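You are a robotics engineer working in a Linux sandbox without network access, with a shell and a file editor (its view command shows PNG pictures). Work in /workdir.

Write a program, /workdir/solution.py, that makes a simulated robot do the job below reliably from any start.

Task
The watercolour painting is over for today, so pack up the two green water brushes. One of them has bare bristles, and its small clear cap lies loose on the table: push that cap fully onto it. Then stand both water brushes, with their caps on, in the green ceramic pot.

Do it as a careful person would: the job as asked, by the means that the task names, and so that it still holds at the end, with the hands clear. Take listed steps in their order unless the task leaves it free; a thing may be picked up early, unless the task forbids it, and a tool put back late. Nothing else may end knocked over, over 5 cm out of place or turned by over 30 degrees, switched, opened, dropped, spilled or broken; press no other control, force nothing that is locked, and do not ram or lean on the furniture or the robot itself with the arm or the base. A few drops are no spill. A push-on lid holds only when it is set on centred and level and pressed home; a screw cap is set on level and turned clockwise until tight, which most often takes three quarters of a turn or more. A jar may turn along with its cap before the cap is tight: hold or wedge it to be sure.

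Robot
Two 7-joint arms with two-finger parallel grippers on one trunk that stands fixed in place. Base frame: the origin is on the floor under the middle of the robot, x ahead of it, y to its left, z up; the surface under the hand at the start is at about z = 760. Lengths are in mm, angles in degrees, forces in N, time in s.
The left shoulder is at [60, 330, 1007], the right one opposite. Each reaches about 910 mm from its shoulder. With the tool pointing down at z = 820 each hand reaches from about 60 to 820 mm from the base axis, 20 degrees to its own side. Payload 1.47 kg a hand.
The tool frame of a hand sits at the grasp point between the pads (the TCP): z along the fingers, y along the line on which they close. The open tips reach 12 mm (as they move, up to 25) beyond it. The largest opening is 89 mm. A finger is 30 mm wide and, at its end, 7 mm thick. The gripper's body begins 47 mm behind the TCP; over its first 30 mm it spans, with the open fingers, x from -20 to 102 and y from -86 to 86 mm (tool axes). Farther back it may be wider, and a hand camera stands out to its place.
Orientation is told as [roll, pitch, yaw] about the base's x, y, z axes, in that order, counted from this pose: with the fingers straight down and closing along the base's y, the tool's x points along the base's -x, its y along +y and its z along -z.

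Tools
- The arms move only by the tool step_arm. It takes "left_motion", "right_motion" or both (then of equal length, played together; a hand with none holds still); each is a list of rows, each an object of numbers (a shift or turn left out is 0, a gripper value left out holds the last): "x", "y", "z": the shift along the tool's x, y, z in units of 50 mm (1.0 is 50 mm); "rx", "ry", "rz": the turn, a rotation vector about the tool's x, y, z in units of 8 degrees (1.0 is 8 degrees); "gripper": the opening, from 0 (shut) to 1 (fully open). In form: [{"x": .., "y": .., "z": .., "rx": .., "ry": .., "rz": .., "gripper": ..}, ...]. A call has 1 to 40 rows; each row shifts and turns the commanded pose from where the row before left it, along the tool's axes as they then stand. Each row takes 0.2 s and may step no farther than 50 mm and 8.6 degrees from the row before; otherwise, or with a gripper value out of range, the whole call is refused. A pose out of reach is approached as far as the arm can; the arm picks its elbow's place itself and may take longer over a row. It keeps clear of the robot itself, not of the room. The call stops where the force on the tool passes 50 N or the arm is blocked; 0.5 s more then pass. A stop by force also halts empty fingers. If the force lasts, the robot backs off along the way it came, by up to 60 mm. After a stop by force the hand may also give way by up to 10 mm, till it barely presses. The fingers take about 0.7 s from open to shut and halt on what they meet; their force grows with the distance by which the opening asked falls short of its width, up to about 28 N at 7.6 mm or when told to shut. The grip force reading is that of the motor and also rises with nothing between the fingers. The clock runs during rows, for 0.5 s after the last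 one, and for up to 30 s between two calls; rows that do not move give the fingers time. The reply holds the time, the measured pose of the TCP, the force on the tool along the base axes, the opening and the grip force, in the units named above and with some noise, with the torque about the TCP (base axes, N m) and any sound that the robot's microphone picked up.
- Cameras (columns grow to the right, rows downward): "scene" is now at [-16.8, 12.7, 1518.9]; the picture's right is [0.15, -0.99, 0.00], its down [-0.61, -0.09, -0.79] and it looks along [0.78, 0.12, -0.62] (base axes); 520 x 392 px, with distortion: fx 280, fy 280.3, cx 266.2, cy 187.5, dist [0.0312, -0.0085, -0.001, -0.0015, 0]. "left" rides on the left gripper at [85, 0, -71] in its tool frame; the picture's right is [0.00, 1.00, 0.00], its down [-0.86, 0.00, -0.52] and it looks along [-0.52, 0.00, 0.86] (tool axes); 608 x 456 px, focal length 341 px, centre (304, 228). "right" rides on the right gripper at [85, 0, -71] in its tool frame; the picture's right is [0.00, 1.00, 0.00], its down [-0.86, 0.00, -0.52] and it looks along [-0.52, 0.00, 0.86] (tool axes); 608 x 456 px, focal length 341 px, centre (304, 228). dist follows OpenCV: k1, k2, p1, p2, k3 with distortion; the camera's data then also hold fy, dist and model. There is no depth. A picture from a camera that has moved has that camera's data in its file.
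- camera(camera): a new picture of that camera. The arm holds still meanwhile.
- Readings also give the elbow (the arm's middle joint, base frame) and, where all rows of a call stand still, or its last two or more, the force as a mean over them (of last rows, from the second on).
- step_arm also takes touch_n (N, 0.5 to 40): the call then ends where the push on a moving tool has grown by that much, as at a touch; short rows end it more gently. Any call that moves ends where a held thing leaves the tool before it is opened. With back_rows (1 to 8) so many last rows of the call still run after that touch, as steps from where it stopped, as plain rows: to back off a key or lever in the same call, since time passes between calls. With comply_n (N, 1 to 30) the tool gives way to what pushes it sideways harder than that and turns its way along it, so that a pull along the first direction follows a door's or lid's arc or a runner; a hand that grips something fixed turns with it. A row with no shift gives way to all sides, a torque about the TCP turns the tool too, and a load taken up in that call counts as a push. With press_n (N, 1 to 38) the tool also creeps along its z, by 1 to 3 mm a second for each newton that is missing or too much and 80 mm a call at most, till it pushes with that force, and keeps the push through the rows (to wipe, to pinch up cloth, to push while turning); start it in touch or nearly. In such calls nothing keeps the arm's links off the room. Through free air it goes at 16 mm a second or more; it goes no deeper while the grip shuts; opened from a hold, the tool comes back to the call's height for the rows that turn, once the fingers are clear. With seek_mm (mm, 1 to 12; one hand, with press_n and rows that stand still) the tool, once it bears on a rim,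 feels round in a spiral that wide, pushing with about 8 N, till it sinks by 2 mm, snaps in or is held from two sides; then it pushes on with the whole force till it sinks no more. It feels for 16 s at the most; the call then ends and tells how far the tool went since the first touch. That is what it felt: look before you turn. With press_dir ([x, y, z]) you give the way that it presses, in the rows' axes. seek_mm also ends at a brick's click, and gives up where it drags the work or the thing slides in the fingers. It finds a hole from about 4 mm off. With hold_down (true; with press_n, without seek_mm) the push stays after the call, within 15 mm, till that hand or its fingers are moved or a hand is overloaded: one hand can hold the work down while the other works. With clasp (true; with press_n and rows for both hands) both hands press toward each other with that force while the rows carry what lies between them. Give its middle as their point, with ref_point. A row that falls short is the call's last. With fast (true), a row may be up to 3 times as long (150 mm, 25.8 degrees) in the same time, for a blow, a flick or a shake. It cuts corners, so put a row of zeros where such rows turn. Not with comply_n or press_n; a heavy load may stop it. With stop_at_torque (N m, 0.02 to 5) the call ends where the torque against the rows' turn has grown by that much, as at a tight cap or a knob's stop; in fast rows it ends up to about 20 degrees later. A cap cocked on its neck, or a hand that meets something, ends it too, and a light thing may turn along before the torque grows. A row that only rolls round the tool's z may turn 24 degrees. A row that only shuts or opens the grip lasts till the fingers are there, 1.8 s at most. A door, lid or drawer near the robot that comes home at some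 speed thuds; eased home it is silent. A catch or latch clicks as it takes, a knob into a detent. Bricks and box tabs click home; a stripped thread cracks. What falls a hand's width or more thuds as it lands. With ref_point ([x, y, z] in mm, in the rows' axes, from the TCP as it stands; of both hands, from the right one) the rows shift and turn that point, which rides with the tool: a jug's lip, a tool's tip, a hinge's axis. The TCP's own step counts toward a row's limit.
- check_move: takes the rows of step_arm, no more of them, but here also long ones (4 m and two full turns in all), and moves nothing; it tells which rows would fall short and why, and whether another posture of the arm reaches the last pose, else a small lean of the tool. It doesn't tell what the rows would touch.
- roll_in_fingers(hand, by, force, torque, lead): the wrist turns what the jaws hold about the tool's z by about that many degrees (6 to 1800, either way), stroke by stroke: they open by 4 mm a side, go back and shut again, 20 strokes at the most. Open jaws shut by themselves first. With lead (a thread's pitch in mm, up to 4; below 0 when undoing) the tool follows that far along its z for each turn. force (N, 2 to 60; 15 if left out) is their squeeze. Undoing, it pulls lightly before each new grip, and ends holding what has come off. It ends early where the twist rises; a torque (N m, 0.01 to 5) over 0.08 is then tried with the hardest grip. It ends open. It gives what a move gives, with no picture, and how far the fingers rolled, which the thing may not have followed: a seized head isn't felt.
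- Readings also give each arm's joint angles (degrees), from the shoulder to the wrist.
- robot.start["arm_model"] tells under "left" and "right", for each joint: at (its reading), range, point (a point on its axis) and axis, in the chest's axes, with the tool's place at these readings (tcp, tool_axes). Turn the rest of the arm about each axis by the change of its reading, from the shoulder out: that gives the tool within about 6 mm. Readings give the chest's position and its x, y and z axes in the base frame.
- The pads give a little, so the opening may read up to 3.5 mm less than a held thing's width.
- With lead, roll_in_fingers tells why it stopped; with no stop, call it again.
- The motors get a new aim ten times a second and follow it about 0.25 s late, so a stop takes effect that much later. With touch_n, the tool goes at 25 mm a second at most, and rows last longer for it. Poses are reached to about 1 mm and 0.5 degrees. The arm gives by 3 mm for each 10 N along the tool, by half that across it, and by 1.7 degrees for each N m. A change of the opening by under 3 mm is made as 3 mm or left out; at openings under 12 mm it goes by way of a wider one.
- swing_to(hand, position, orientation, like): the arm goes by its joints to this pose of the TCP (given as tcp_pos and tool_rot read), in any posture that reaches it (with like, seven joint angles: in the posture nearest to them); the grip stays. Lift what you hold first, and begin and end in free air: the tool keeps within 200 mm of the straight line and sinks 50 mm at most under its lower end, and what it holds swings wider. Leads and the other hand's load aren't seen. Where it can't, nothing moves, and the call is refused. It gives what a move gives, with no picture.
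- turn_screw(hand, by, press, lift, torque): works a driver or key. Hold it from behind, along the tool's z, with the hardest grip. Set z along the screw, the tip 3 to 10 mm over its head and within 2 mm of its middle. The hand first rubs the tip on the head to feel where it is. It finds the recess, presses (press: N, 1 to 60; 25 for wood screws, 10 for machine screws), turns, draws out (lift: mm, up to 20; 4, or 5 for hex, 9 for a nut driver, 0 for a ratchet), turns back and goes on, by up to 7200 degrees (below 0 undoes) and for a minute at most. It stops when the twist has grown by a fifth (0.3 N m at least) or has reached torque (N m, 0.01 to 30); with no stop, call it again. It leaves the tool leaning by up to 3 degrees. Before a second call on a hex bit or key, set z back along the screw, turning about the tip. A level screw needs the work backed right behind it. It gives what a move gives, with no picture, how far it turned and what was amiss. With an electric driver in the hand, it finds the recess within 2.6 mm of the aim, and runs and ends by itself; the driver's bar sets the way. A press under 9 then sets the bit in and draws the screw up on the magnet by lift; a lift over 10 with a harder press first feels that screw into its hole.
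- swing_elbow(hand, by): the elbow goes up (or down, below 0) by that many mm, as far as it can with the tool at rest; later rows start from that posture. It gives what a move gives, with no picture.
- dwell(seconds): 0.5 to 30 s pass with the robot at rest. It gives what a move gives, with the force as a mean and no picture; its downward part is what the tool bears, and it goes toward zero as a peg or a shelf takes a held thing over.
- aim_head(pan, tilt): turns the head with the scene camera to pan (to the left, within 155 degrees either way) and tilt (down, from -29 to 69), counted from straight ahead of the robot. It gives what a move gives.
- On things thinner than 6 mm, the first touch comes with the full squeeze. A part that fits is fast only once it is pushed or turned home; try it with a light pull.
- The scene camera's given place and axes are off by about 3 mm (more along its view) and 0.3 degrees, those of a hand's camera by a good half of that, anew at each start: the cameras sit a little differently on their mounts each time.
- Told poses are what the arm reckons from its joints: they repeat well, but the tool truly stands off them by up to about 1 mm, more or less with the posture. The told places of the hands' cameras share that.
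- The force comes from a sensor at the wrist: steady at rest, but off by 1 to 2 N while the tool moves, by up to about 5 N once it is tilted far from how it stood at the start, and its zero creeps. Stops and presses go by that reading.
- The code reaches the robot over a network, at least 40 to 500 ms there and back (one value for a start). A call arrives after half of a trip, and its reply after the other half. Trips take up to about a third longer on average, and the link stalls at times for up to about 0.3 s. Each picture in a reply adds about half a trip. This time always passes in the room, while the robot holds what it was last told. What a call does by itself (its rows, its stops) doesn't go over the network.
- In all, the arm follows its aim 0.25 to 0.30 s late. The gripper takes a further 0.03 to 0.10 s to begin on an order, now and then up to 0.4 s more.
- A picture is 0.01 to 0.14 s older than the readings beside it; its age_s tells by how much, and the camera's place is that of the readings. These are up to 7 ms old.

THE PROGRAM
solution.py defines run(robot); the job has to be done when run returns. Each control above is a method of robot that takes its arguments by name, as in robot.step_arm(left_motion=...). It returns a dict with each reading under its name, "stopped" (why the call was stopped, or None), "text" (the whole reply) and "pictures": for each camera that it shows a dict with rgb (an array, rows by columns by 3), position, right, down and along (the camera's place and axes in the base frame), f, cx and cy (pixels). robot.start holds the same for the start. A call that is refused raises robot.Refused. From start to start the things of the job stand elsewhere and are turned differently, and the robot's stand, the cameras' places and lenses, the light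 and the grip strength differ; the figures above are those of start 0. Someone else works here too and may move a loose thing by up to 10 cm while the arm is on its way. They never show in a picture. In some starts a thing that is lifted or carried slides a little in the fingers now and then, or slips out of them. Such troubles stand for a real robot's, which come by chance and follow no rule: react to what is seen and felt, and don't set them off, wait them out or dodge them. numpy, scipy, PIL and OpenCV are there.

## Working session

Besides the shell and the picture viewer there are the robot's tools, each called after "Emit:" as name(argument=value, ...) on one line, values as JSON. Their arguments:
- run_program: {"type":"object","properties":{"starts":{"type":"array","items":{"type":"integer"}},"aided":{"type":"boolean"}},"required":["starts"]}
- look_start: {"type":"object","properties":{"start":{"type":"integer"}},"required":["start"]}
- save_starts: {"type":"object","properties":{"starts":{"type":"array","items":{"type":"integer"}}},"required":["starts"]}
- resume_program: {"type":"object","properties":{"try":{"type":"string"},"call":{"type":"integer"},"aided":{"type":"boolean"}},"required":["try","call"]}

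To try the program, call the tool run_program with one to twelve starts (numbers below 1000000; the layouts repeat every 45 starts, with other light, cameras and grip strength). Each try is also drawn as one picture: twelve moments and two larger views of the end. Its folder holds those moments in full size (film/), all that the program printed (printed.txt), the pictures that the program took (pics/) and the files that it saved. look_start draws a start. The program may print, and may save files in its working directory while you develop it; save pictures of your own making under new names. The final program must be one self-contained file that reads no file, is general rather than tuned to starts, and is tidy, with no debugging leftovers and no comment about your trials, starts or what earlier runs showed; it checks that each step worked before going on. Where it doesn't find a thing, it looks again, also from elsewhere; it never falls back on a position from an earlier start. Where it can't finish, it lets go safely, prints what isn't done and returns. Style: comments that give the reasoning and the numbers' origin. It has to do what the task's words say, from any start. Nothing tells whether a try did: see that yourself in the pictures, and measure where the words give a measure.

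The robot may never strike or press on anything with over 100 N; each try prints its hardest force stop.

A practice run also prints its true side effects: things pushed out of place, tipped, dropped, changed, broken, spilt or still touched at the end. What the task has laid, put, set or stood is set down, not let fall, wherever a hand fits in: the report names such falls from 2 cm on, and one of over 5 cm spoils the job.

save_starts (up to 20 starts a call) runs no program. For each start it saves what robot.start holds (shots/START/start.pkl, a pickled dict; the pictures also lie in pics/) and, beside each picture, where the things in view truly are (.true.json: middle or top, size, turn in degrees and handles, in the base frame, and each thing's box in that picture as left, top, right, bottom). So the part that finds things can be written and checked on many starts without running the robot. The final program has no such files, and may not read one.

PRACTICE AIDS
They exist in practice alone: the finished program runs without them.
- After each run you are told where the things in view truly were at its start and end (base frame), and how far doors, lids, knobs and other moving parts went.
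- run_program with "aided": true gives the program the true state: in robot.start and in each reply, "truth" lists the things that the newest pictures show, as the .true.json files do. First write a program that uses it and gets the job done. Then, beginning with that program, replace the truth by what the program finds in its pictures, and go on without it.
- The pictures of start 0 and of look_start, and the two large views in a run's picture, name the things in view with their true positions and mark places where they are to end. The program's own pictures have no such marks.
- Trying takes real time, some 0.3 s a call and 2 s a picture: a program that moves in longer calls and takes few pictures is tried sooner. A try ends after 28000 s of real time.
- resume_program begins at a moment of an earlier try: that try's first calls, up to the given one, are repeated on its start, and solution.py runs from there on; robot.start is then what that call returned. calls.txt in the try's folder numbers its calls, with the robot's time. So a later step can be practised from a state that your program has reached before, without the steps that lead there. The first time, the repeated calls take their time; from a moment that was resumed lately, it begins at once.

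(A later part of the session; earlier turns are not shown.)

Emit:
run_program(starts=[6], aided=true)

```text
start 6: the program crashed; ended at 2420 s after 1639 calls; force stops 0; side effects: none; picture: runs/014_start6/film.png
truly, at the start (base frame, mm): painting water brush middle [652.0, -182.0, 768.0], turned -179.0 degrees; spare water brush middle [705.0, 197.0, 768.0], turned -79.0 degrees; brush pot middle [451.0, 119.0, 810.0], turned 34.0 degrees; stamped watercolour card middle [667.0, -9.0, 760.0], its own corners [[584.0, 87.0, 760.0], [593.0, -131.0, 760.0], [722.0, -125.0, 760.0], [794.0, 96.0, 760.0]], 100% lying open; black gesso jar lid middle [669.0, 270.0, 814.0], turned 5.0 degrees; spare water brush cap middle [646.0, 185.0, 771.0], turned -79.0 degrees; black gesso jar middle [669.0, 270.0, 789.0], turned 5.0 degrees; upper clip handle middle [712.0, 235.0, 770.0], turned to -0.0 degrees (shut 0.0, open 24.0); heat tool switch middle [719.0, 375.0, 804.0], slid to 0.0 (shut 0.0, open 8.0)
truly, at the end (base frame, mm): painting water brush middle [490.0, -82.0, 768.0], turned 180.0 degrees; spare water brush middle [705.0, 197.0, 768.0], turned -79.0 degrees; painting water brush cap middle [425.0, 420.0, 765.0], turned -89.0 degrees; stamped watercolour card middle [667.0, -9.0, 760.0], its own corners [[584.0, 87.0, 760.0], [593.0, -131.0, 760.0], [722.0, -125.0, 760.0], [794.0, 96.0, 760.0]], 100% lying open; brush pot middle [451.0, 119.0, 810.0], turned 34.0 degrees; flat gesso brush middle [659.0, 534.0, 765.0], turned -2.0 degrees; black gesso jar lid middle [669.0, 270.0, 814.0], turned 5.0 degrees; black gesso jar middle [669.0, 270.0, 789.0], turned 5.0 degrees; heat tool middle [722.0, 411.0, 782.0], turned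 86.0 degrees; heat tool cord middle [695.0, 540.0, 767.0]; spare water brush cap middle [646.0, 185.0, 771.0], turned -79.0 degrees; upper clip handle middle [712.0, 235.0, 770.0], turned to -0.0 degrees (shut 0.0, open 24.0); quarter sheet of kitchen paper middle [725.0, -345.0, 760.0], its own corners [[663.0, -298.0, 760.0], [678.0, -407.0, 760.0], [787.0, -392.0, 760.0], [772.0, -283.0, 760.0]], 100% lying open; watercolour palette middle [872.0, -6.0, 768.0], turned -88.0 degrees; rinse water jar middle [850.0, -335.0, 807.0], turned -90.0 degrees
truly, parts that move: upper clip handle turns from 0 (shut) to 24 (open) degrees: -0 at the start, -0 to -0 on the way, -0 at the end; heat tool switch slides from 0 (shut) to 8 (open) mm: 0 at the start, 0 to 0 on the way, 0 at the end; journal cover turns from 0 (shut) to 189 (open) degrees: -0 at the start, -0 to -0 on the way, -0 at the end
g_to was refused: it found no way there; nothing moved.
Trying again: swing_to was refused: it found no way there; nothing moved.
Trying again: swing_to was refused: it found no way there; nothing moved.
Trying again: swing_to was refused: it found no way there; nothing moved.
Trying again: swing_to was refused: it found no way there; nothing moved.
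Trying again: swing_to was refused: it found no way there; nothing moved.
Trying again: swing_to was refused: it found no way there; nothing moved.
Trying again: swing_to was refused: it found no way there; nothing moved.
Trying again: swing_to was refused: it found no way there; nothing moved.
Trying again: swing_to was refused: it found no way there; nothing moved.
Trying again: swing_to was refused: it found no way there; nothing moved.
Trying again: swing_to was refused: it found no way there; nothing moved.
Trying again: swing_to was refused: it found no way there; nothing moved.
Trying again: swing_to was refused: it found no way there; nothing moved.
Trying again: swing_to was refused: it found no way there; nothing moved.
Trying again: swing_to was refused: it found no way there; nothing moved.
Trying again: swing_to was refused: it found no way there; nothing moved.
Trying again: swing_to was refused: it found no way there; nothing moved.
Trying again: swing_to was refused: it found no way there; nothing moved.
Trying again: swing_to was refused: it found no way there; nothing moved.
Trying again: swing_to was refused: it found no way there; nothing moved.
Trying again: swing_to was refused: it found no way there; nothing moved.
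Trying again: swing_to was refused: it found no way there; nothing moved.
Trying again: swing_to was refused: it found no way there; nothing moved.
Trying again: swing_to was refused: it found no way there; nothing moved.
Trying again: swing_to was refused: it found no way there; nothing moved.
Traceback (most recent call last):
  File "solution.py", line 1419, in run
    try: _D.get('main',_real_run)(robot)
         ~~~~~~~~~~~~~~~~~~~~~~~~^^^^^^^
  File "solution.py", line 1348, in run
    job.work()
    ~~~~~~~~^^
  File "solution.py", line 1343, in work
    raise Missing("it did not come off in many tries")
<run_path>.Missing: it did not come off in many tries
```

```bash
cd /workdir; head -c 6000 runs/014_start6/trace.txt; wc -l src/*.py dev/*.py
```

```text
[3 14] park right 
[25 52] survey {'left': array([ 0.32,  0.88, -1.66]), 'right': array([-1.61,  0.18,  2.08])} pot [451.93 119.21 860.  ] ['bare brush [794.7  28.4 764.4] [ 0.95 -0.31  0.05]', 'bare brush [ 654.1 -255.6  764.4] [-0.01  1.    0.05]'] clutter 21564 cpu 9.0
[26 60] park right 
[30 66] inspect [865.   6. 768.] ['bare brush [794.7  28.4 764.4] [ 0.95 -0.31  0.05]', 'bare brush [ 654.1 -255.6  764.4] [-0.01  1.    0.05]']
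[34 73] inspect 380 [865.   6. 768.] ['bare brush [ 654.1 -255.6  764.4] [-0.01  1.    0.05]', 'capped brush [779.6 212.5 764.4] [-0.97 -0.26  0.05]']
[35 80] park left 
[39 87] inspect [ 653. -182.  768.] ['capped brush [779.6 212.5 764.4] [-0.97 -0.26  0.05]', 'bare brush [ 652.7 -255.1  764.4] [-0.01  1.    0.05]']
[42 97] park right 
[44 100] inspect [705. 193. 768.] ['bare brush [ 652.7 -255.1  764.4] [-0.01  1.    0.05]', 'capped brush [778.3 211.5 764.4] [-0.98 -0.19  0.05]', 'cap [767.6 172.9 766.5] [-0.93  0.37 -0.05]']
[44 100] plan_grasp right bare brush cost 0.0 proper True [-65.9   0.   20.6] z[ 0.  0. -1.]
[44 100] plan_grasp left cap cost 5.5 proper False [ 2.  -0.  20.8] z[ 0.13 -0.05 -0.99]
[47 107] sight left cap [769.1 173.7 766.5] [-0.93  0.35 -0.05] [0.84]
[49 109] sight left cap [769.3 173.4 766.5] [-0.93  0.35 -0.05] [0.86]
[51 112] feel_down left early 0.3
[55 116] check_hold left cap c[-17.4  -0.1  21.2] w[-1.   -0.   -0.07] 12.4 true[-18.6   0.1  21.6] [0.82]
[58 126] feel_down left early 3.3
[60 128] lay_down left cap [684.  120.  766.5] [-1.   -0.   -0.05]
[60 128] plan_grasp right bare brush cost 0.0 proper True [-65.9   0.   20.6] z[ 0.  0. -1.]
[60 128] plan_grasp left cap cost 0.0 proper True [14.   0.  18.5] z[ 0.  0. -1.]
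[62 135] park left 
[65 141] sight right bare brush [ 652.2 -255.1  764.4] [-0.01  1.    0.05] [0.77]
[67 142] sight right bare brush [ 652.2 -255.1  764.4] [-0.01  1.    0.05] [0.76]
[71 149] feel_down right early 0.2
[75 153] check_hold right bare brush c[ 6.4 -0.  18.4] w[ 1.   -0.01 -0.02] 19.2 true[ 7.4  0.1 18.4] [0.84]
[76 158] park right 
[79 164] sight left cap [684.7 119.6 766.5] [-1.    0.03 -0.05] [0.8]
[81 166] sight left cap [685.  120.7 766.5] [-1.    0.01 -0.05] [0.86]
[83 170] feel_down left early 0.4
[87 174] check_hold left cap c[-6.6  0.3 21.5] w[-0.99  0.    0.13] 12.4 true[-7.1  0.1 20. ] [0.8]
[87 174] plan_meeting right left [ 483. -105.  973.] z[-0.49 -0.51 -0.71]
[88 182] park left 
[89 188] CHECK left hand would fall short: row 3, 4 (row 3: the arm would meet the other arm; short by 152.0 mm and 13.0 degrees; no clear posture reaches the last pose from here)
[95 201] feel_down left early 4.3
[97 204] lay_down left cap [444.  420.  766.5] [-1.   -0.   -0.05]
[100 213] feel_down right early 3.5
[102 216] lay_down right bare brush [ 490.  -156.   764.4] [0.   1.   0.05]
[102 216] recover  cpu 3.1
[102 216] plan_grasp right bare brush cost 0.0 proper True [-65.9   0.   20.6] z[ 0.  0. -1.]
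[102 216] plan_grasp left cap cost 0.0 proper True [14.   0.  18.5] z[ 0.  0. -1.]
[105 220] sight right bare brush [ 489.3 -154.6  764.4] [-0.    1.    0.05] [0.79]
[107 222] sight right bare brush [ 489.6 -154.5  764.4] [-0.    1.    0.05] [0.81]
[109 226] feel_down right early 0.2
[113 229] check_hold right bare brush c[ 7.2 -0.1 17.6] w[ 1.    0.01 -0.02] 19.2 true[ 7.9  0.1 18.2] [0.86]
[116 234] sight left cap [446.4 420.3 766.5] [-1.    0.   -0.05] [0.73]
[119 237] sight left cap [446.1 420.5 766.5] [-1.   -0.   -0.05] [0.87]
[122 242] feel_down left early 0.2
[126 246] check_hold left cap c[-5.7 -0.5 21.8] w[-0.99 -0.    0.11] 12.4 true[-6.7 -0.  21.1] [0.73]
[126 246] plan_meeting right left [ 479. -110.  977.] z[-0.23 -0.25 -0.94]
[127 253] CHECK left hand would fall short: row 3, 4 (row 3: the arm would meet the other arm; short by 190.0 mm and 34.0 degrees; no clear posture reaches the last pose from here; it does with the tool turned by [-1
[133 268] feel_down left early 3.7
[135 271] lay_down left cap [444.  420.  766.5] [-1.   -0.   -0.05]
[138 281] feel_down right early 4.3
[140 283] lay_down right bare brush [ 490.  -156.   764.4] [0.   1.   0.05]
[140 283] recover  cpu 3.6
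[140 283] plan_grasp right bare brush cost 0.0 proper True [-65.9   0.   20.6] z[ 0.  0. -1.]
[140 283] plan_grasp left cap cost 0.0 proper True [14.   0.  18.5] z[ 0.  0. -1.]
[143 287] sight right bare brush [ 489.6 -154.8  764.4] [0.   1.   0.05] [0.78]
[146 290] sight right bare brush [ 489.5 -154.9  764.4] [0.   1.   0.05] [0.79]
[148 294] feel_down right early 0.3
[152 298] check_hold right bare brush c[ 6.8 -0.1 17.4] w[ 1.   -0.   -0.02] 19.2 true[ 6.8  0.1 17.8] [0.87]
[155 302] sight left cap [444.8 419.6 766.5] [-1.   -0.01 -0.05] [0.64]
[157 304] sight left cap [444.6 420.  766.5] [-1.   -0.02 -0.05] [0.9]
[159 308] feel_down left early 0.2
[163 312] check_hold left cap c[-6.  -0.3 21.9] w[-0.99  0.    0.1 ] 12.4 true[-6.5  0.7 20.7] [0.74]
[163 312] plan_meeting right left [ 483. -105.  972.] z[-0.49 -0.51 -0.71]
[164 319] CHECK left hand would fall short: row 3, 4 (row 3: the arm would meet the other arm; short by 148.0 mm and 18.0 degrees; no clear posture reaches the last pose from here)
[170 333] feel_down left early 3.8
[172 336] lay_down left cap [444.  420.  766.5] [-1.   -0.   -0.05]
[175 345] feel_down right early 4.4
[177 348] lay_down right bare brush [ 490.  -156.   764.4] [0.   1.   0.05]
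[177 348] recover  cpu 3.0
[177 348] plan_grasp right bare brush cost 0.0 proper True [-65.9   0.   20.6] z[ 0.  0. -1.]
[177 348] plan_grasp left cap cost 0.0 proper True [14.   0.  18.5] z[ 0.  0. -1.]
[180 352] sight right bare brush [ 489.4 -154.8  764.4] [0.   1.   0.05] [0.75]
[182 354] sight right bare brush [ 488.9 -155.1  764.4] [0.01 1.   0.05] [0.8]
[184 358] feel_down right early 0.3
[188 362] check_hold right bare brush c[ 7.9 -0.1 18.5] w[ 1.   -0.01 -0.01] 19.2 true[ 8.5 -0.7 17.9] [0.87]
[191 366] sight left cap [444.  420.7 766.5] [-1.   -0.02 -0.05] [0.65]
[193 368] sight left cap [444   163 src/10_core.py
   136 src/20_vision.py
   263 src/30_things.py
   132 src/40_hands.py
    96 src/45_scene.py
   287 src/50_job.py
   151 src/60_cap.py
   122 src/70_pot.py
    62 dev/collect.py
   171 dev/core_old.py
    19 dev/data.py
    70 dev/harness.py
    32 dev/kin0.py
     7 dev/lib.py
    89 dev/lib0.py
    16 dev/mont.py
    13 dev/probe1.py
    35 dev/rig0.py
     7 dev/t1.py
    16 dev/t10.py
    15 dev/t11.py
     4 dev/t2.py
    23 dev/t3.py
    36 dev/t4.py
     9 dev/t5.py
    29 dev/t6.py
     8 dev/t7.py
    11 dev/t8.py
     8 dev/t9.py
     5 dev/truecap.py
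    31 dev/vis0.py
  2066 total
```

```bash
cd /workdir; cat src/10_core.py src/40_hands.py src/45_scene.py
```

```text
import copy
import itertools
from collections import namedtuple
from dataclasses import dataclass

import cv2
import numpy as np
from scipy.spatial import cKDTree
from scipy.spatial.transform import Rotation

HANDS = ("left", "right")
SIDE = {"left": 1.0, "right": -1.0}
OTHER = {"left": "right", "right": "left"}
X, Y, Z = np.eye(3)
TABLE = 760.0  # height of the table top, from the robot's description


class Trouble(Exception):
    """A step did not work; the job is taken up again from a fresh look."""


class Missing(Exception):
    """Something was not found even by a full search; the job can't be finished."""


# ---------------------------------------------------------------- geometry

TOOL_DOWN = np.diag([-1.0, 1.0, -1.0])  # the pose that the robot calls [0, 0, 0]


def unit(v):
    return v / np.linalg.norm(v, axis=-1, keepdims=True)


def heading(degrees):
    """Level unit vector(s) at this angle from the base's x."""
    a = np.radians(degrees)
    return np.stack([np.cos(a), np.sin(a), np.zeros_like(a)], -1)


def bearing(v):
    return float(np.degrees(np.arctan2(v[1], v[0])))


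def turn(axis, degrees):
    """Rotation matrix about a unit axis."""
    x, y, z = axis
    k = np.array([[0, -z, y], [z, 0, -x], [-y, x, 0]])
    a = np.radians(degrees)
    return np.eye(3) + np.sin(a) * k + (1 - np.cos(a)) * k @ k


def rotation_vector(matrix):
    return Rotation.from_matrix(matrix).as_rotvec(degrees=True)


def axes(x, z):
    """Right-handed axes with this x, and z as near to the given one as can be."""
    x = unit(x)
    z = unit(z - x * (x @ z))
    return np.stack([x, np.cross(z, x), z], 1)


class Pose(namedtuple("Pose", "p R")):
    """Place and axes of a tool in the base frame."""

    def to_base(self, points):
        return self.p + np.asarray(points) @ self.R.T

    def to_tool(self, points):
        return (np.asarray(points) - self.p) @ self.R

    def shifted(self, by):
        return Pose(self.p + by, self.R)


class Rod(namedtuple("Rod", "start way")):
    """Axis of a brush (from its tail to its tip) or a cap (from its mouth inward)."""

    def at(self, s):
        return self.start + np.multiply.outer(s, self.way)

    def distance(self, points, length):
        """How far the points are from the first so many millimetres of the axis."""
        s = np.clip((points - self.start) @ self.way, 0, length)
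        return np.linalg.norm(points - self.at(s), axis=-1)

    def in_tool(self, pose):
        return Rod(pose.to_tool(self.start), self.way @ pose.R)

    def in_base(self, pose):
        return Rod(pose.to_base(self.start), pose.R @ self.way)


def pose_for(held, goal, pointing):
    """Tool pose that puts a held rod on the goal, the fingers pointing that way as near as can be."""
    R = axes(goal.way, pointing) @ axes(held.way, Z).T
    return Pose(goal.start - R @ held.start, R)


# -------------------------------------------------------------- kinematics

class Arm:
    """Kinematics from the robot's arm model, to choose postures before moving."""

    def __init__(self, start, hand):
        model = start["arm_model"][hand]
        chest = Pose(np.array(start["chest position"]), np.array(start["chest axes"]).T)
        self.at = np.array(model["at"])
        self.points = chest.to_base(model["point"])
        self.axes = unit(np.array(model["axis"]) @ chest.R.T)
        self.tool = Pose(chest.to_base(model["tcp"]), chest.R @ np.array(model["tool_axes"]).T)
        # Plans keep 12 degrees from every stop, and the elbow 28 from straight,
        # so that short straight moves from a planned posture still succeed.
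        self.low, self.high = (np.array(model["range"]) + [12, -12]).T
        self.low[3] = 28

    def forward(self, q):
        """Tool pose, joint points and joint axes at these angles."""
        R, t, points, axes_now = np.eye(3), np.zeros(3), [], []
        for point, axis, angle in zip(self.points, self.axes, q - self.at):
            points.append(R @ point + t)
            axes_now.append(R @ axis)
            step = turn(axis, angle)
            t, R = t + R @ (point - step @ point), R @ step
        return Pose(R @ self.tool.p + t, R @ self.tool.R), np.array(points), np.array(axes_now)

    def solve(self, goal, q):
        """Joint angles near q that reach the goal (damped least squares), or None."""
        q = np.clip(q, self.low, self.high)
        for _ in range(30):
            pose, points, axes_now = self.forward(q)
            # 200 mm weigh as much as one radian.
            error = np.r_[(goal.p - pose.p) / 200, np.radians(rotation_vector(goal.R @ pose.R.T))]
            if np.linalg.norm(error) < 2e-3:
                return q
            jacobian = np.vstack([np.cross(axes_now, pose.p - points).T / 200, axes_now.T])
            for _ in range(2):
                step = jacobian.T @ np.linalg.solve(jacobian @ jacobian.T + 1e-3 * np.eye(6), error)
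                jacobian[:, ((q <= self.low) & (step < 0)) | ((q >= self.high) & (step > 0))] = 0
            step *= 0.5 / max(0.5, np.abs(step).max())
            q = np.clip(q + np.degrees(step), self.low, self.high)
        return None

    @staticmethod
    def strain(q):
        """Low with the elbow up and half bent, the wrist not in line and the last joint off its stops."""
        return ((q[2] / 60) ** 2 + (q[4] / 90) ** 2 + (q[6] / 150) ** 6 + 2 * np.exp(-(q[5] / 18) ** 2)
                + np.exp((28 - q[3]) / 12) + np.exp((q[3] - 160) / 8) + 3 * (q[5] < 0))

    def posture(self, poses):
        """(strain, angles at the first pose) of the best way through these poses; infinite if none."""
        options = []
        for wrist in ((0, 60, -100), (0, 60, 0), (0, 60, 100), (70, 50, 0), (-70, 50, 0)):
            path = [np.array([0, 30, 0, 95, *wrist], float)]
            for pose in poses:
                q = self.solve(pose, path[-1])
                if q is None or (len(path) > 1 and np.abs(q - path[-1]).max() > 70):
                    break
                path.append(q)
            else:
                options.append((max(map(self.strain, path[1:])), path[1]))
        return min(options, key=lambda option: option[0], default=(np.inf, None))


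# -------------------------------------------------------------------- hands

PAD_HALF, PAD_THICK, PAD_TIP = 15.0, 7.0, 25.0  # half width; thickness; reach of nearly shut tips
WIDE_OPEN = 89.0


def hand_boxes(opening):
    """One half of a gripper as boxes (x, x, y, y, z, z) in the tool frame; the pad comes first."""
    w = opening / 2
    return np.array([(-PAD_HALF, PAD_HALF, w, w + PAD_THICK, -13, PAD_TIP),
                     (-8, 8, w, w + 13, -17, 18),  # the pad's backing
                     (-8, 8, w, w + 38, -32, -13), (-8, 8, 0, 66 + w / 2, -60, -30),  # links
                     (-20, 30, 0, 52, -160, -47), (-55, -20, 0, 15, -120, -80),  # body
                     (30, 80, 0, 10, -125, -85), (76, 104, 0, 15, -97, -63),  # camera on its stalk
                     (-45, 45, 0, 45, -330, -120)]).reshape(-1, 3, 2)  # wrist


def box_corners(boxes):
    corners = np.array([corner for box in boxes for corner in itertools.product(*box)])
    return np.vstack([corners, corners * [1, -1, 1]])


def clearance(pose, opening, points, limit=60.0):
    """Least distance from the gripper to the points, up to the limit."""
    local = pose.to_tool(points)
    local[:, 1] = np.abs(local[:, 1])
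    local = local[np.all((local > np.array([-55, 0, -330]) - limit) & (local < np.array([104, 90, 25]) + limit), 1)]
    low, high = np.moveaxis(hand_boxes(opening), -1, 0)
    gaps = np.maximum(np.maximum(low - local[:, None], local[:, None] - high), 0)
    return float(np.sqrt((gaps ** 2).sum(-1).min(initial=limit ** 2)))


def lowest(pose, opening):
    return float(pose.to_base(box_corners(hand_boxes(opening)))[:, 2].min())


def between(a, b, step=45.0):
    """Poses on the straight way from a to b, within the limits of a row (50 mm, 8.6 degrees)."""
    twist = rotation_vector(a.R.T @ b.R)
    count = max(1, int(np.ceil(max(np.linalg.norm(b.p - a.p) / step, np.linalg.norm(twist) / 8))))
    return [Pose(a.p + k * (b.p - a.p), a.R @ Rotation.from_rotvec(k * twist, degrees=True).as_matrix())
            for k in np.arange(1, count + 1) / count]


def through(poses, step=45.0):
    return [pose for a, b in zip(poses, poses[1:]) for pose in between(a, b, step)]


def rows_along(poses):
    """The rows of step_arm that lead from the first of the poses through the others."""
    return [dict(zip(("x", "y", "z", "rx", "ry", "rz"),
                     map(float, np.r_[a.to_tool(b.p) / 50, rotation_vector(a.R.T @ b.R) / 8])))
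            for a, b in zip(poses, poses[1:])]


def viewpoint(point, direction, slant, distance):
    """Tool pose whose camera sees the point from that direction, slant degrees off the vertical.

    The line of sight lies 18 degrees off the tool's z, which puts the point
    in the middle of the part of the picture that the fingers leave free.
    """
    side = heading(direction)
    R = turn(np.cross(side, Z), 18 - slant) @ axes(side, -Z)
    return Pose(point - R @ (EYE + distance * turn(Y, -18) @ Z), R)


class Rig:
    """The robot with its latest readings."""

    def __init__(self, robot):
        self.robot = robot
        self.state = dict(robot.start)
        self.arms = {hand: Arm(robot.start, hand) for hand in HANDS}
        self.mounts = {hand: np.zeros(3) for hand in HANDS}

    def call(self, tool, **arguments):
        try:
            reply = getattr(self.robot, tool)(**arguments)
        except self.robot.Refused as refusal:
            raise Trouble(f"{tool} was refused: {refusal}") from None
        self.state.update(reply)
        return reply

    def read(self, hand, name):
        return np.array(self.state[f"{hand}_{name}"], float)

    def pose(self, hand):
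        R = Rotation.from_euler("xyz", self.read(hand, "tool_rot"), degrees=True).as_matrix()
        return Pose(self.read(hand, "tcp_pos"), R @ TOOL_DOWN)

    def width(self, hand):
        return float(self.read(hand, "gripper_width"))

    def look(self, hand):
        return View(self.call("camera", camera=hand)["pictures"][hand], self.mounts[hand])

    def grip(self, hand, opening):
        self.call("step_arm", **{hand + "_motion": [{"gripper": opening / WIDE_OPEN}]})
        return self.width(hand)

    def move(self, hand, *goals, step=45.0, **options):
        """Straight through the goals; tells why it was stopped, if it was."""
        now = self.pose(hand)
        # A last row that stands still lets the arm settle before it is read.
        rows = rows_along([now] + through([now, *goals], step)) + [{}]
        for first in range(0, len(rows), 40):
            stopped = self.call("step_arm", **{hand + "_motion": rows[first:first + 40]}, **options)["stopped"]
            if stopped:
                return stopped
        return None

    def is_at(self, hand, goal, within):
        """Within so many millimetres, and as many degrees."""
        now = self.pose(hand)
        return max(np.linalg.norm(now.p - goal.p), np.linalg.norm(rotation_vector(now.R.T @ goal.R))) < within

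    def settle(self, hand, *goals, within=0.8):
        """Go through the goals, and make good what the arm falls short of the last."""
        for way in (goals, goals[-1:], goals[-1:]):
            stopped = self.move(hand, *way)
            if stopped:
                raise Trouble(f"the {hand} arm was stopped: {stopped}")
            if self.is_at(hand, goals[-1], within):
                return
        if not self.is_at(hand, goals[-1], 3 * within):
            raise Trouble(f"the {hand} arm did not get where it should")

    def swing(self, hand, goal, joints):
        angles = Rotation.from_matrix(goal.R @ TOOL_DOWN).as_euler("xyz", degrees=True)
        self.call("swing_to", hand=hand, position=goal.p.tolist(), orientation=angles.tolist(), like=joints.tolist())


# -------------------------------------------------------------------- scene

def thinned(points, step):
    return np.unique(np.round(points / step), axis=0) * step


class Scene:
    """What has been seen on the table."""

    def __init__(self):
        self.clutter = np.zeros((0, 3))  # points on things that are not the job's
        self.felt = np.zeros((0, 3))  # points where a finger met something unseen
        self.wood = np.zeros((0, 3))  # points of bare table
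        self.pot = None  # the middle of its rim
        self.lying = []
        self.standing = []

    def absorb(self, pair, closely):
        """Take in two pictures from side by side; gives their relief."""
        points = relief(*pair)
        level = np.abs(points[:, 2] - TABLE) < 5
        red, _, blue = pair[0].colours(points[::4, None])[:, 0].T
        self.wood = thinned(np.vstack([self.wood, points[::4][level[::4] & (red > 1.08 * blue)]]), 10)
        # Under 7 mm a height can't be told from noise. What is seen from above
        # is taken to be solid down to the table.
        columns = np.vstack([thinned(points, 3) - down * Z for down in range(0, 200, 18)])
        self.clutter = thinned(np.vstack([self.clutter, columns[columns[:, 2] > TABLE + 7]]), 3)

        pot, score = max(map(find_pot, pair), key=lambda found: found[1])
        if score > 0.6:
            self.pot = pot
        found = sorted(((*brush, view) for view in pair for brush in find_brushes(view)), key=lambda f: f[1])
        for rod, _, view in found:
            self.note_brush(rod, view, closely)
        self.forget_own()
        return points

    def note_brush(self, rod, view, closely):
        """A brush replaces the one known at its place, or else the one that was seen longest ago."""
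        if any(other.rod.distance(rod.at(50), BRUSH_LENGTH) < 25 for other in self.standing):
            return
        same = [b for b in self.brushes() if b.rod.distance(rod.at([20, 80]), BRUSH_LENGTH).max() < 12]
        whole = view.shows(rod.at([0, 125])).all()
        if same and (not whole or same[0].seen_closely and not closely):
            return
        kind = CAPPED if ring_on_brush(view, rod) > 0.8 else BARE
        self.lying = [t for t in self.lying if t not in same] + [Thing(kind, rod, closely and whole)]
        if len(self.brushes()) + len(self.standing) > 2:
            self.lying.remove(self.brushes()[0])

    def forget_own(self):
        """The job's own things are known by their shapes, and leave no clutter behind when they go."""
        keep = np.ones(len(self.clutter), bool)
        flat = self.clutter * [1, 1, 0]
        for thing in self.lying:
            shadow = Rod(thing.rod.start * [1, 1, 0], thing.rod.way * [1, 1, 0])
            keep &= shadow.distance(flat, thing.kind.length + 6) > 15
        if self.pot is not None:
            keep &= np.linalg.norm(flat - self.pot * [1, 1, 0], axis=1) > POT_OUTER + 25
        self.clutter = self.clutter[keep]

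    def brushes(self):
        return [thing for thing in self.lying if thing.kind is not CAP]

    def points(self, near, reach, but=None):
        """All obstacles within that reach of a place."""
        parts = [self.clutter, self.felt] + [t.surface() for t in self.lying + self.standing if t is not but]
        if self.pot is not None:
            rim = np.vstack([r * heading(np.arange(0, 360, 8.0)) for r in (POT_INNER, POT_OUTER)])
            parts += [self.pot + rim - down * Z for down in range(0, 100, 10)]
        points = np.vstack(parts)
        return points[np.linalg.norm((points - near)[:, :2], axis=1) < reach]


def room(pose, opening, load, points):
    """Least distance from a gripper and what it holds to the points and to the table."""
    gaps = [clearance(pose, opening, points), lowest(pose, opening) - TABLE]
    if load:
        rod = load.rod.in_base(pose)
        gaps += [rod.distance(points, load.kind.length).min(initial=99) - 8,
                 rod.at([0, load.kind.length])[:, 2].min() - 8 - TABLE]
    return min(gaps)


def first_reachable(arm, options, tries=150):
    """Of (cost, poses, ...) options the one with the least cost and strain together, or None."""
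    best, least = None, np.inf
    for option in sorted(options, key=lambda option: option[0])[:tries]:
        if option[0] >= least:
            break
        strain = arm.posture(option[1])[0]
        if strain < 3 and option[0] + strain < least:
            best, least = option, option[0] + strain
    return best
```

```bash
cd /workdir; cat src/50_job.py
```

```text
# ---------------------------------------------------------------------- job

Grasp = namedtuple("Grasp", "cost poses opening proper")
Line = namedtuple("Line", "way poses")  # the way of a push, and each hand's pose before it


class Job:
    def __init__(self, robot):
        self.rig = Rig(robot)
        self.scene = Scene()
        self.held = {hand: None for hand in HANDS}
        self.last_seen = {}  # where a thing went missing, by kind: the search begins there
        self.not_caps = []  # places that looked like the cap, but not from close by

    # -- getting about

    def obstacles(self, hand, near, reach=400, but=None):
        """Points of all that this hand must keep clear of: the scene, the other hand and its load."""
        other, load = self.rig.pose(OTHER[hand]), self.held[OTHER[hand]]
        boxes = np.linspace(*np.moveaxis(hand_boxes(self.rig.width(OTHER[hand])), -1, 0), 4, axis=-1)
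        own = [box_corners(boxes)] + ([load.surface()] if load else [])
        return np.vstack([self.scene.points(near, reach, but), other.to_base(np.vstack(own))])

    def travel(self, hand, goal, *later, beside=False):
        """Take a hand to the goal, no higher than it must, in a posture that suits the later poses too.

        The other hand first makes way, unless the two are to work beside each other.
        """
        rig, arm = self.rig, self.rig.arms[hand]
        joints = arm.posture([goal, *later])[1]
        if joints is None:
            raise Trouble(f"the {hand} arm can't reach {goal.p.round()}")
        now = rig.pose(hand)
        straight = Rod(now.p * [1, 1, 0], unit((goal.p - now.p) * [1, 1, 0] + 1e-6 * X))
        length = np.linalg.norm((goal.p - now.p)[:2])
        if not beside and straight.distance(rig.pose(OTHER[hand]).p * [1, 1, 0], length) < 320:
            self.park(OTHER[hand])
        # The wrist can't turn on for ever: going by the tool's axes halfway
        # between the two postures takes it the way round that its joints allow.
        halfway = arm.forward((rig.read(hand, "joint angles") + joints) / 2)[0].R
        points = self.obstacles(hand, (now.p + goal.p) / 2, length / 2 + 330)

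        def way(height):
            up, over = (pose.shifted(max(0, height - pose.p[2]) * Z) for pose in (now, goal))
            return [up, Pose((up.p + over.p) / 2, halfway), over]

        def free(poses):
            return min(room(pose, rig.width(hand), self.held[hand], points) for pose in poses)

        heights = range(int(min(now.p[2], goal.p[2])), 1180, 35)
        height = next((h for h in heights if free(way(h)[:1] + through(way(h), 25)) > 24), None)
        poses = way(height or 1100)
        answer = rig.call("check_move", **{hand + "_motion": rows_along([now, *poses, goal])})
        if "fall short" in answer["text"]:
            # A swing may sink 50 mm and swings wide, so it is made well above everything.
            up, _, over = way(max(height or 1100, 1030))
            rig.move(hand, up)
            over_joints = arm.solve(over, joints)
            rig.swing(hand, *((goal, joints) if over_joints is None else (over, over_joints)))
            poses = []
        rig.settle(hand, *poses, goal, within=2.5)

    def park(self, hand):
        """Out to its own side, where the other arm never comes."""
        waiting = Pose(np.array([400, 560 * SIDE[hand], 990.0]), axes(X, -Z))
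        if np.linalg.norm(self.rig.pose(hand).p - waiting.p) > 40:
            self.travel(hand, waiting, beside=True)

    @staticmethod
    def hand_for(point):
        return "left" if point[1] > 0 else "right"

    # -- looking

    def pair_over(self, point, height):
        """Two pictures straight down on a place, 90 mm apart across the grain of the table."""
        free = [hand for hand in HANDS if not self.held[hand]]
        hand = self.hand_for(point) if len(free) == 2 else free[0]
        place = np.r_[point[:2], TABLE]
        # Far out, the camera keeps nearer to the robot and looks ahead.
        poses = first_reachable(self.rig.arms[hand], [
            (abs(slant) / 5, [viewpoint(place + aside * Y, 0, slant, height) for aside in (45, -45)])
            for slant in (0, -12, -24, 12)])
        if poses is None:
            return None
        if self.rig.width(hand) < WIDE_OPEN - 3:
            self.travel(hand, poses[1][0])
            self.rig.grip(hand, WIDE_OPEN)
        views = []
        for pose in sorted(poses[1], key=lambda pose: np.linalg.norm(pose.p - self.rig.pose(hand).p)):
            self.travel(hand, pose)
            views.append(self.rig.look(hand))
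        return views

    @staticmethod
    def stations(first, height):
        """Places from which to see all the table within reach, nearest to the first one first."""
        steps = np.mgrid[-4:5, -4:5, 0:1].reshape(3, -1).T * [0.52 * height, 1.08 * height, 0]
        places = first + steps[np.argsort(np.linalg.norm(steps, axis=1), kind="stable")]
        return [first] + [p for p in places[1:] if 300 < p[0] < 860 and abs(p[1]) < 560]

    def survey(self):
        """Map the table from high up; the same pictures show how the cameras are mounted."""
        for hand in HANDS:
            pairs = [self.pair_over(np.array([x, 230 * SIDE[hand]]), 420) for x in (370, 580, 790)]
            views = [view for pair in pairs for view in pair]
            self.rig.mounts[hand] = mount_error(views)
            for view in views:
                view.eye = view.tool.to_base(EYE + self.rig.mounts[hand])
            for pair in pairs:
                self.scene.absorb(pair, closely=False)

    def inspect(self, point, height=270):
        """Look at a place again; below 300 mm that is close enough to tell caps."""
        pair = self.pair_over(point, height)
        if pair is None:
            return
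        points = self.scene.absorb(pair, closely=height < 300)
        if height < 300:
            self.scene.note_caps(pair, points, self.not_caps)

    def search(self, what, found, height):
        first = self.last_seen.get(what, np.array([580, 0, TABLE]))
        for place in self.stations(first, height) + self.stations(first + [0.26 * height, 0.5 * height, 0], height):
            self.inspect(place, height)
            if found():
                return
        raise Missing(f"the {what} is nowhere to be seen")

    def lose(self, thing, place):
        self.last_seen["cap" if thing.kind is CAP else "brush"] = place
        if thing in self.scene.lying:
            self.scene.lying.remove(thing)

    # -- taking and laying down

    def plan_grasp(self, hand, thing):
        """The working grip if there is room and reach for it, else any that lets the thing be moved."""
        kind, rod = thing.kind, thing.rod
        points = self.scene.points(thing.middle(), 260, but=thing)
        options = []
        for s, facing, lean, roll in itertools.product(
                kind.holds, (1, -1), (0, 8, -8, 16, -16, 24, -24), (0, 7, -7, 14, -14)):
            x = unit(rod.way * [1, 1, 0]) * facing
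            R = turn(x, roll) @ turn(np.cross(x, Z), lean) @ axes(x, -Z)
            opening = 2 * kind.radius(s) + 7
            # The fingers pass the rod until their lowest corner meets the table.
            corner = (box_corners(hand_boxes(opening)[:1]) @ R.T)[:, 2].min()
            depth = (TABLE - corner - rod.at(s)[2]) / -R[2, 2]
            # A leaning pad has a corner down: the rod must cross it there, 4 mm in from the tip.
            if depth - abs(np.tan(np.radians(lean))) * min(8, s + 2, kind.length - s) > PAD_TIP - 4:
                continue
            pose = Pose(rod.at(s) - depth * R[:, 2], R)
            proper = (s == kind.holds[0] and facing == kind.facing
                      and abs(lean) <= kind.lean and abs(roll) <= kind.roll)
            poses = [pose.shifted(-back * R[:, 2]) for back in (70, 0)]
            cost = abs(lean) / 16 + abs(roll) / 10 + abs(s - kind.holds[0]) / kind.length * 2 + 3 * (not proper)
            options.append(Grasp(cost, poses, opening, proper))
        for i, grasp in enumerate(options):
            gap = min(clearance(pose, grasp.opening, points, 12) for pose in between(*grasp.poses, 35))
            # Sight and aim together err by up to 2.5 mm; more room than that is only a comfort.
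            options[i] = grasp._replace(cost=grasp.cost + (12 - gap) / 5 + 3 * max(0, 3 - gap))
        grasp = first_reachable(self.rig.arms[hand], options)
        if grasp is None:
            raise Trouble(f"the {hand} hand finds no way to take the {kind.name}")
        return grasp

    def sight(self, hand, thing):
        """Make sure, from right above, that a thing still lies there, and just where."""
        view = self.rig.look(hand)
        kind, was = thing.kind, thing.middle()
        thing.rod, score = fit_lying(kind.likeness, view, thing.rod, kind.length / 3, 9, 0.25)
        if score < kind.least:
            if kind is CAP:
                self.not_caps.append(was)
            self.lose(thing, was)
            raise Trouble(f"the {kind.name} is not at {was[:2].round()}")

    def take(self, hand, thing, grasp):
        rig = self.rig
        self.travel(hand, *grasp.poses)
        rig.grip(hand, grasp.opening)
        for back in (70, 30):
            # The grasp follows the thing as closer pictures place it better.
            held = thing.rod.in_tool(grasp.poses[1])
            self.sight(hand, thing)
            goal = pose_for(held, thing.rod, grasp.poses[1].R[:, 2])
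            grasp.poses[1] = goal
            rig.settle(hand, goal.shifted(-(30 if back == 70 else 16) * goal.R[:, 2]))
        early = self.feel_down(hand, goal, goal.R[:, 2])
        if early > 4:
            # Something unseen is under a finger: remember it, so that the next grasp differs.
            tips = rig.pose(hand).to_base([(0, side * (grasp.opening / 2 + 7), PAD_TIP) for side in (1, -1)])
            self.scene.felt = np.vstack([self.scene.felt, tips])
            rig.move(hand, goal.shifted(-50 * goal.R[:, 2]))
            raise Trouble(f"a finger met something {early:.0f} mm above the table")
        rig.move(hand, rig.pose(hand).shifted(0.6 * Z))
        rig.grip(hand, 0)
        if abs(rig.width(hand) - 2 * thing.kind.radius(-held.start @ held.way)) > 4:
            rig.grip(hand, grasp.opening)
            rig.move(hand, goal.shifted(-50 * goal.R[:, 2]))
            self.lose(thing, thing.middle())
            raise Trouble(f"the fingers missed the {thing.kind.name}")
        self.scene.lying.remove(thing)
        self.held[hand] = Thing(thing.kind, thing.rod.in_tool(rig.pose(hand)))
        rig.settle(hand, rig.pose(hand).shifted(45 * Z), within=2.5)
        self.check_hold(hand)

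    def feel_down(self, hand, goal, way):
        """Creep on until a touch, at most 6 mm past the goal; tells how far before the goal that came."""
        for _ in range(2):  # the force is noisy on the move, so an early touch must come twice
            self.rig.move(hand, goal.shifted(6 * way), step=5, touch_n=3)
            early = (goal.p - self.rig.pose(hand).p) @ way
            if early < 2:
                break
        return early

    def check_hold(self, hand):
        """See how a thing now lies in the fingers, for it may have slid; gives the picture."""
        thing = self.held[hand]
        if self.rig.width(hand) < 5:
            raise Trouble(f"the {thing.kind.name} has slipped out")
        view = self.rig.look(hand)
        own = view.within(view.tool)
        if thing.kind is CAP:
            rod, score = fit_rod(ring_likeness, own, thing.rod, 0, (14 * X, 2 * Y), (0.25 * Z,))
        else:
            pivot = -thing.rod.start @ thing.rod.way
            rod, score = fit_rod(brush_likeness, own, thing.rod, pivot,
                                 (16 * X, 1.5 * Y, 6 * Z), (0.04 * Y, 0.25 * Z), first=6000)
        if score < 0.4:
            raise Trouble(f"the {thing.kind.name} can't be made out in the fingers")
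        thing.rod = rod
        return view

    def lay_down(self, hand):
        """Lay what a hand holds on the nearest bare wood where its working grip has ample room."""
        rig, thing = self.rig, self.held[hand]
        kind, now = thing.kind, rig.pose(hand)
        points, wood = self.scene.points(now.p, 900), cKDTree(self.scene.wood[:, :2])
        options = []
        for x, y, swing in itertools.product(range(400, 701, 30), range(60, 421, 30), (0, 45, 90, 135)):
            # With its camera on the inner or far side the hand is nearest to its next pose.
            camera_side = heading((swing - 90) * SIDE[hand])
            grip = np.array([x, y * SIDE[hand], TABLE])
            way = camera_side * kind.facing
            rod = kind.lying(grip - kind.holds[0] * way, bearing(way))
            if wood.query(rod.at(np.linspace(-25, kind.length + 25, 9))[:, :2])[0].max() > 15:
                continue
            if rod.distance(points, kind.length).min(initial=99) < 35:
                continue
            poses = [pose_for(thing.rod, rod, -Z), Pose(grip + PAD_TIP * Z, axes(camera_side, -Z))]
            near = points[np.linalg.norm(points - grip, axis=1) < 250]
            if min(clearance(pose, 30, near, 25) for pose in poses) < 25:
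                continue
            turned = np.linalg.norm(rotation_vector(now.R.T @ poses[0].R))
            options.append((np.linalg.norm(grip - now.p) / 80 + turned / 120, [poses[0].shifted(40 * Z), poses[0]], rod))
        best = first_reachable(rig.arms[hand], options)
        if best is None:
            raise Trouble(f"there is no room to lay the {kind.name} down")
        _, (above, goal), rod = best
        self.travel(hand, above, goal)
        self.feel_down(hand, goal.shifted(-4 * Z), -Z)
        self.let_go(hand)
        self.scene.lying.append(Thing(kind, rod, True))
        rig.move(hand, rig.pose(hand).shifted(60 * Z))

    def let_go(self, hand):
        self.held[hand] = None
        self.rig.grip(hand, self.rig.width(hand) + 10)

    def take_properly(self, work):
        """Take each (hand, thing) in its working grip, if there is room and reach for that.

        If not, one thing is only moved to a better place, and the answer is False.
        """
        grasps = [self.plan_grasp(hand, thing) for hand, thing in work]
        for (hand, thing), grasp in zip(work, grasps):
            if not grasp.proper:
                self.take(hand, thing, grasp)
                self.lay_down(hand)
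                return False
        for (hand, thing), grasp in zip(work, grasps):
            self.take(hand, thing, grasp)
        return True
```

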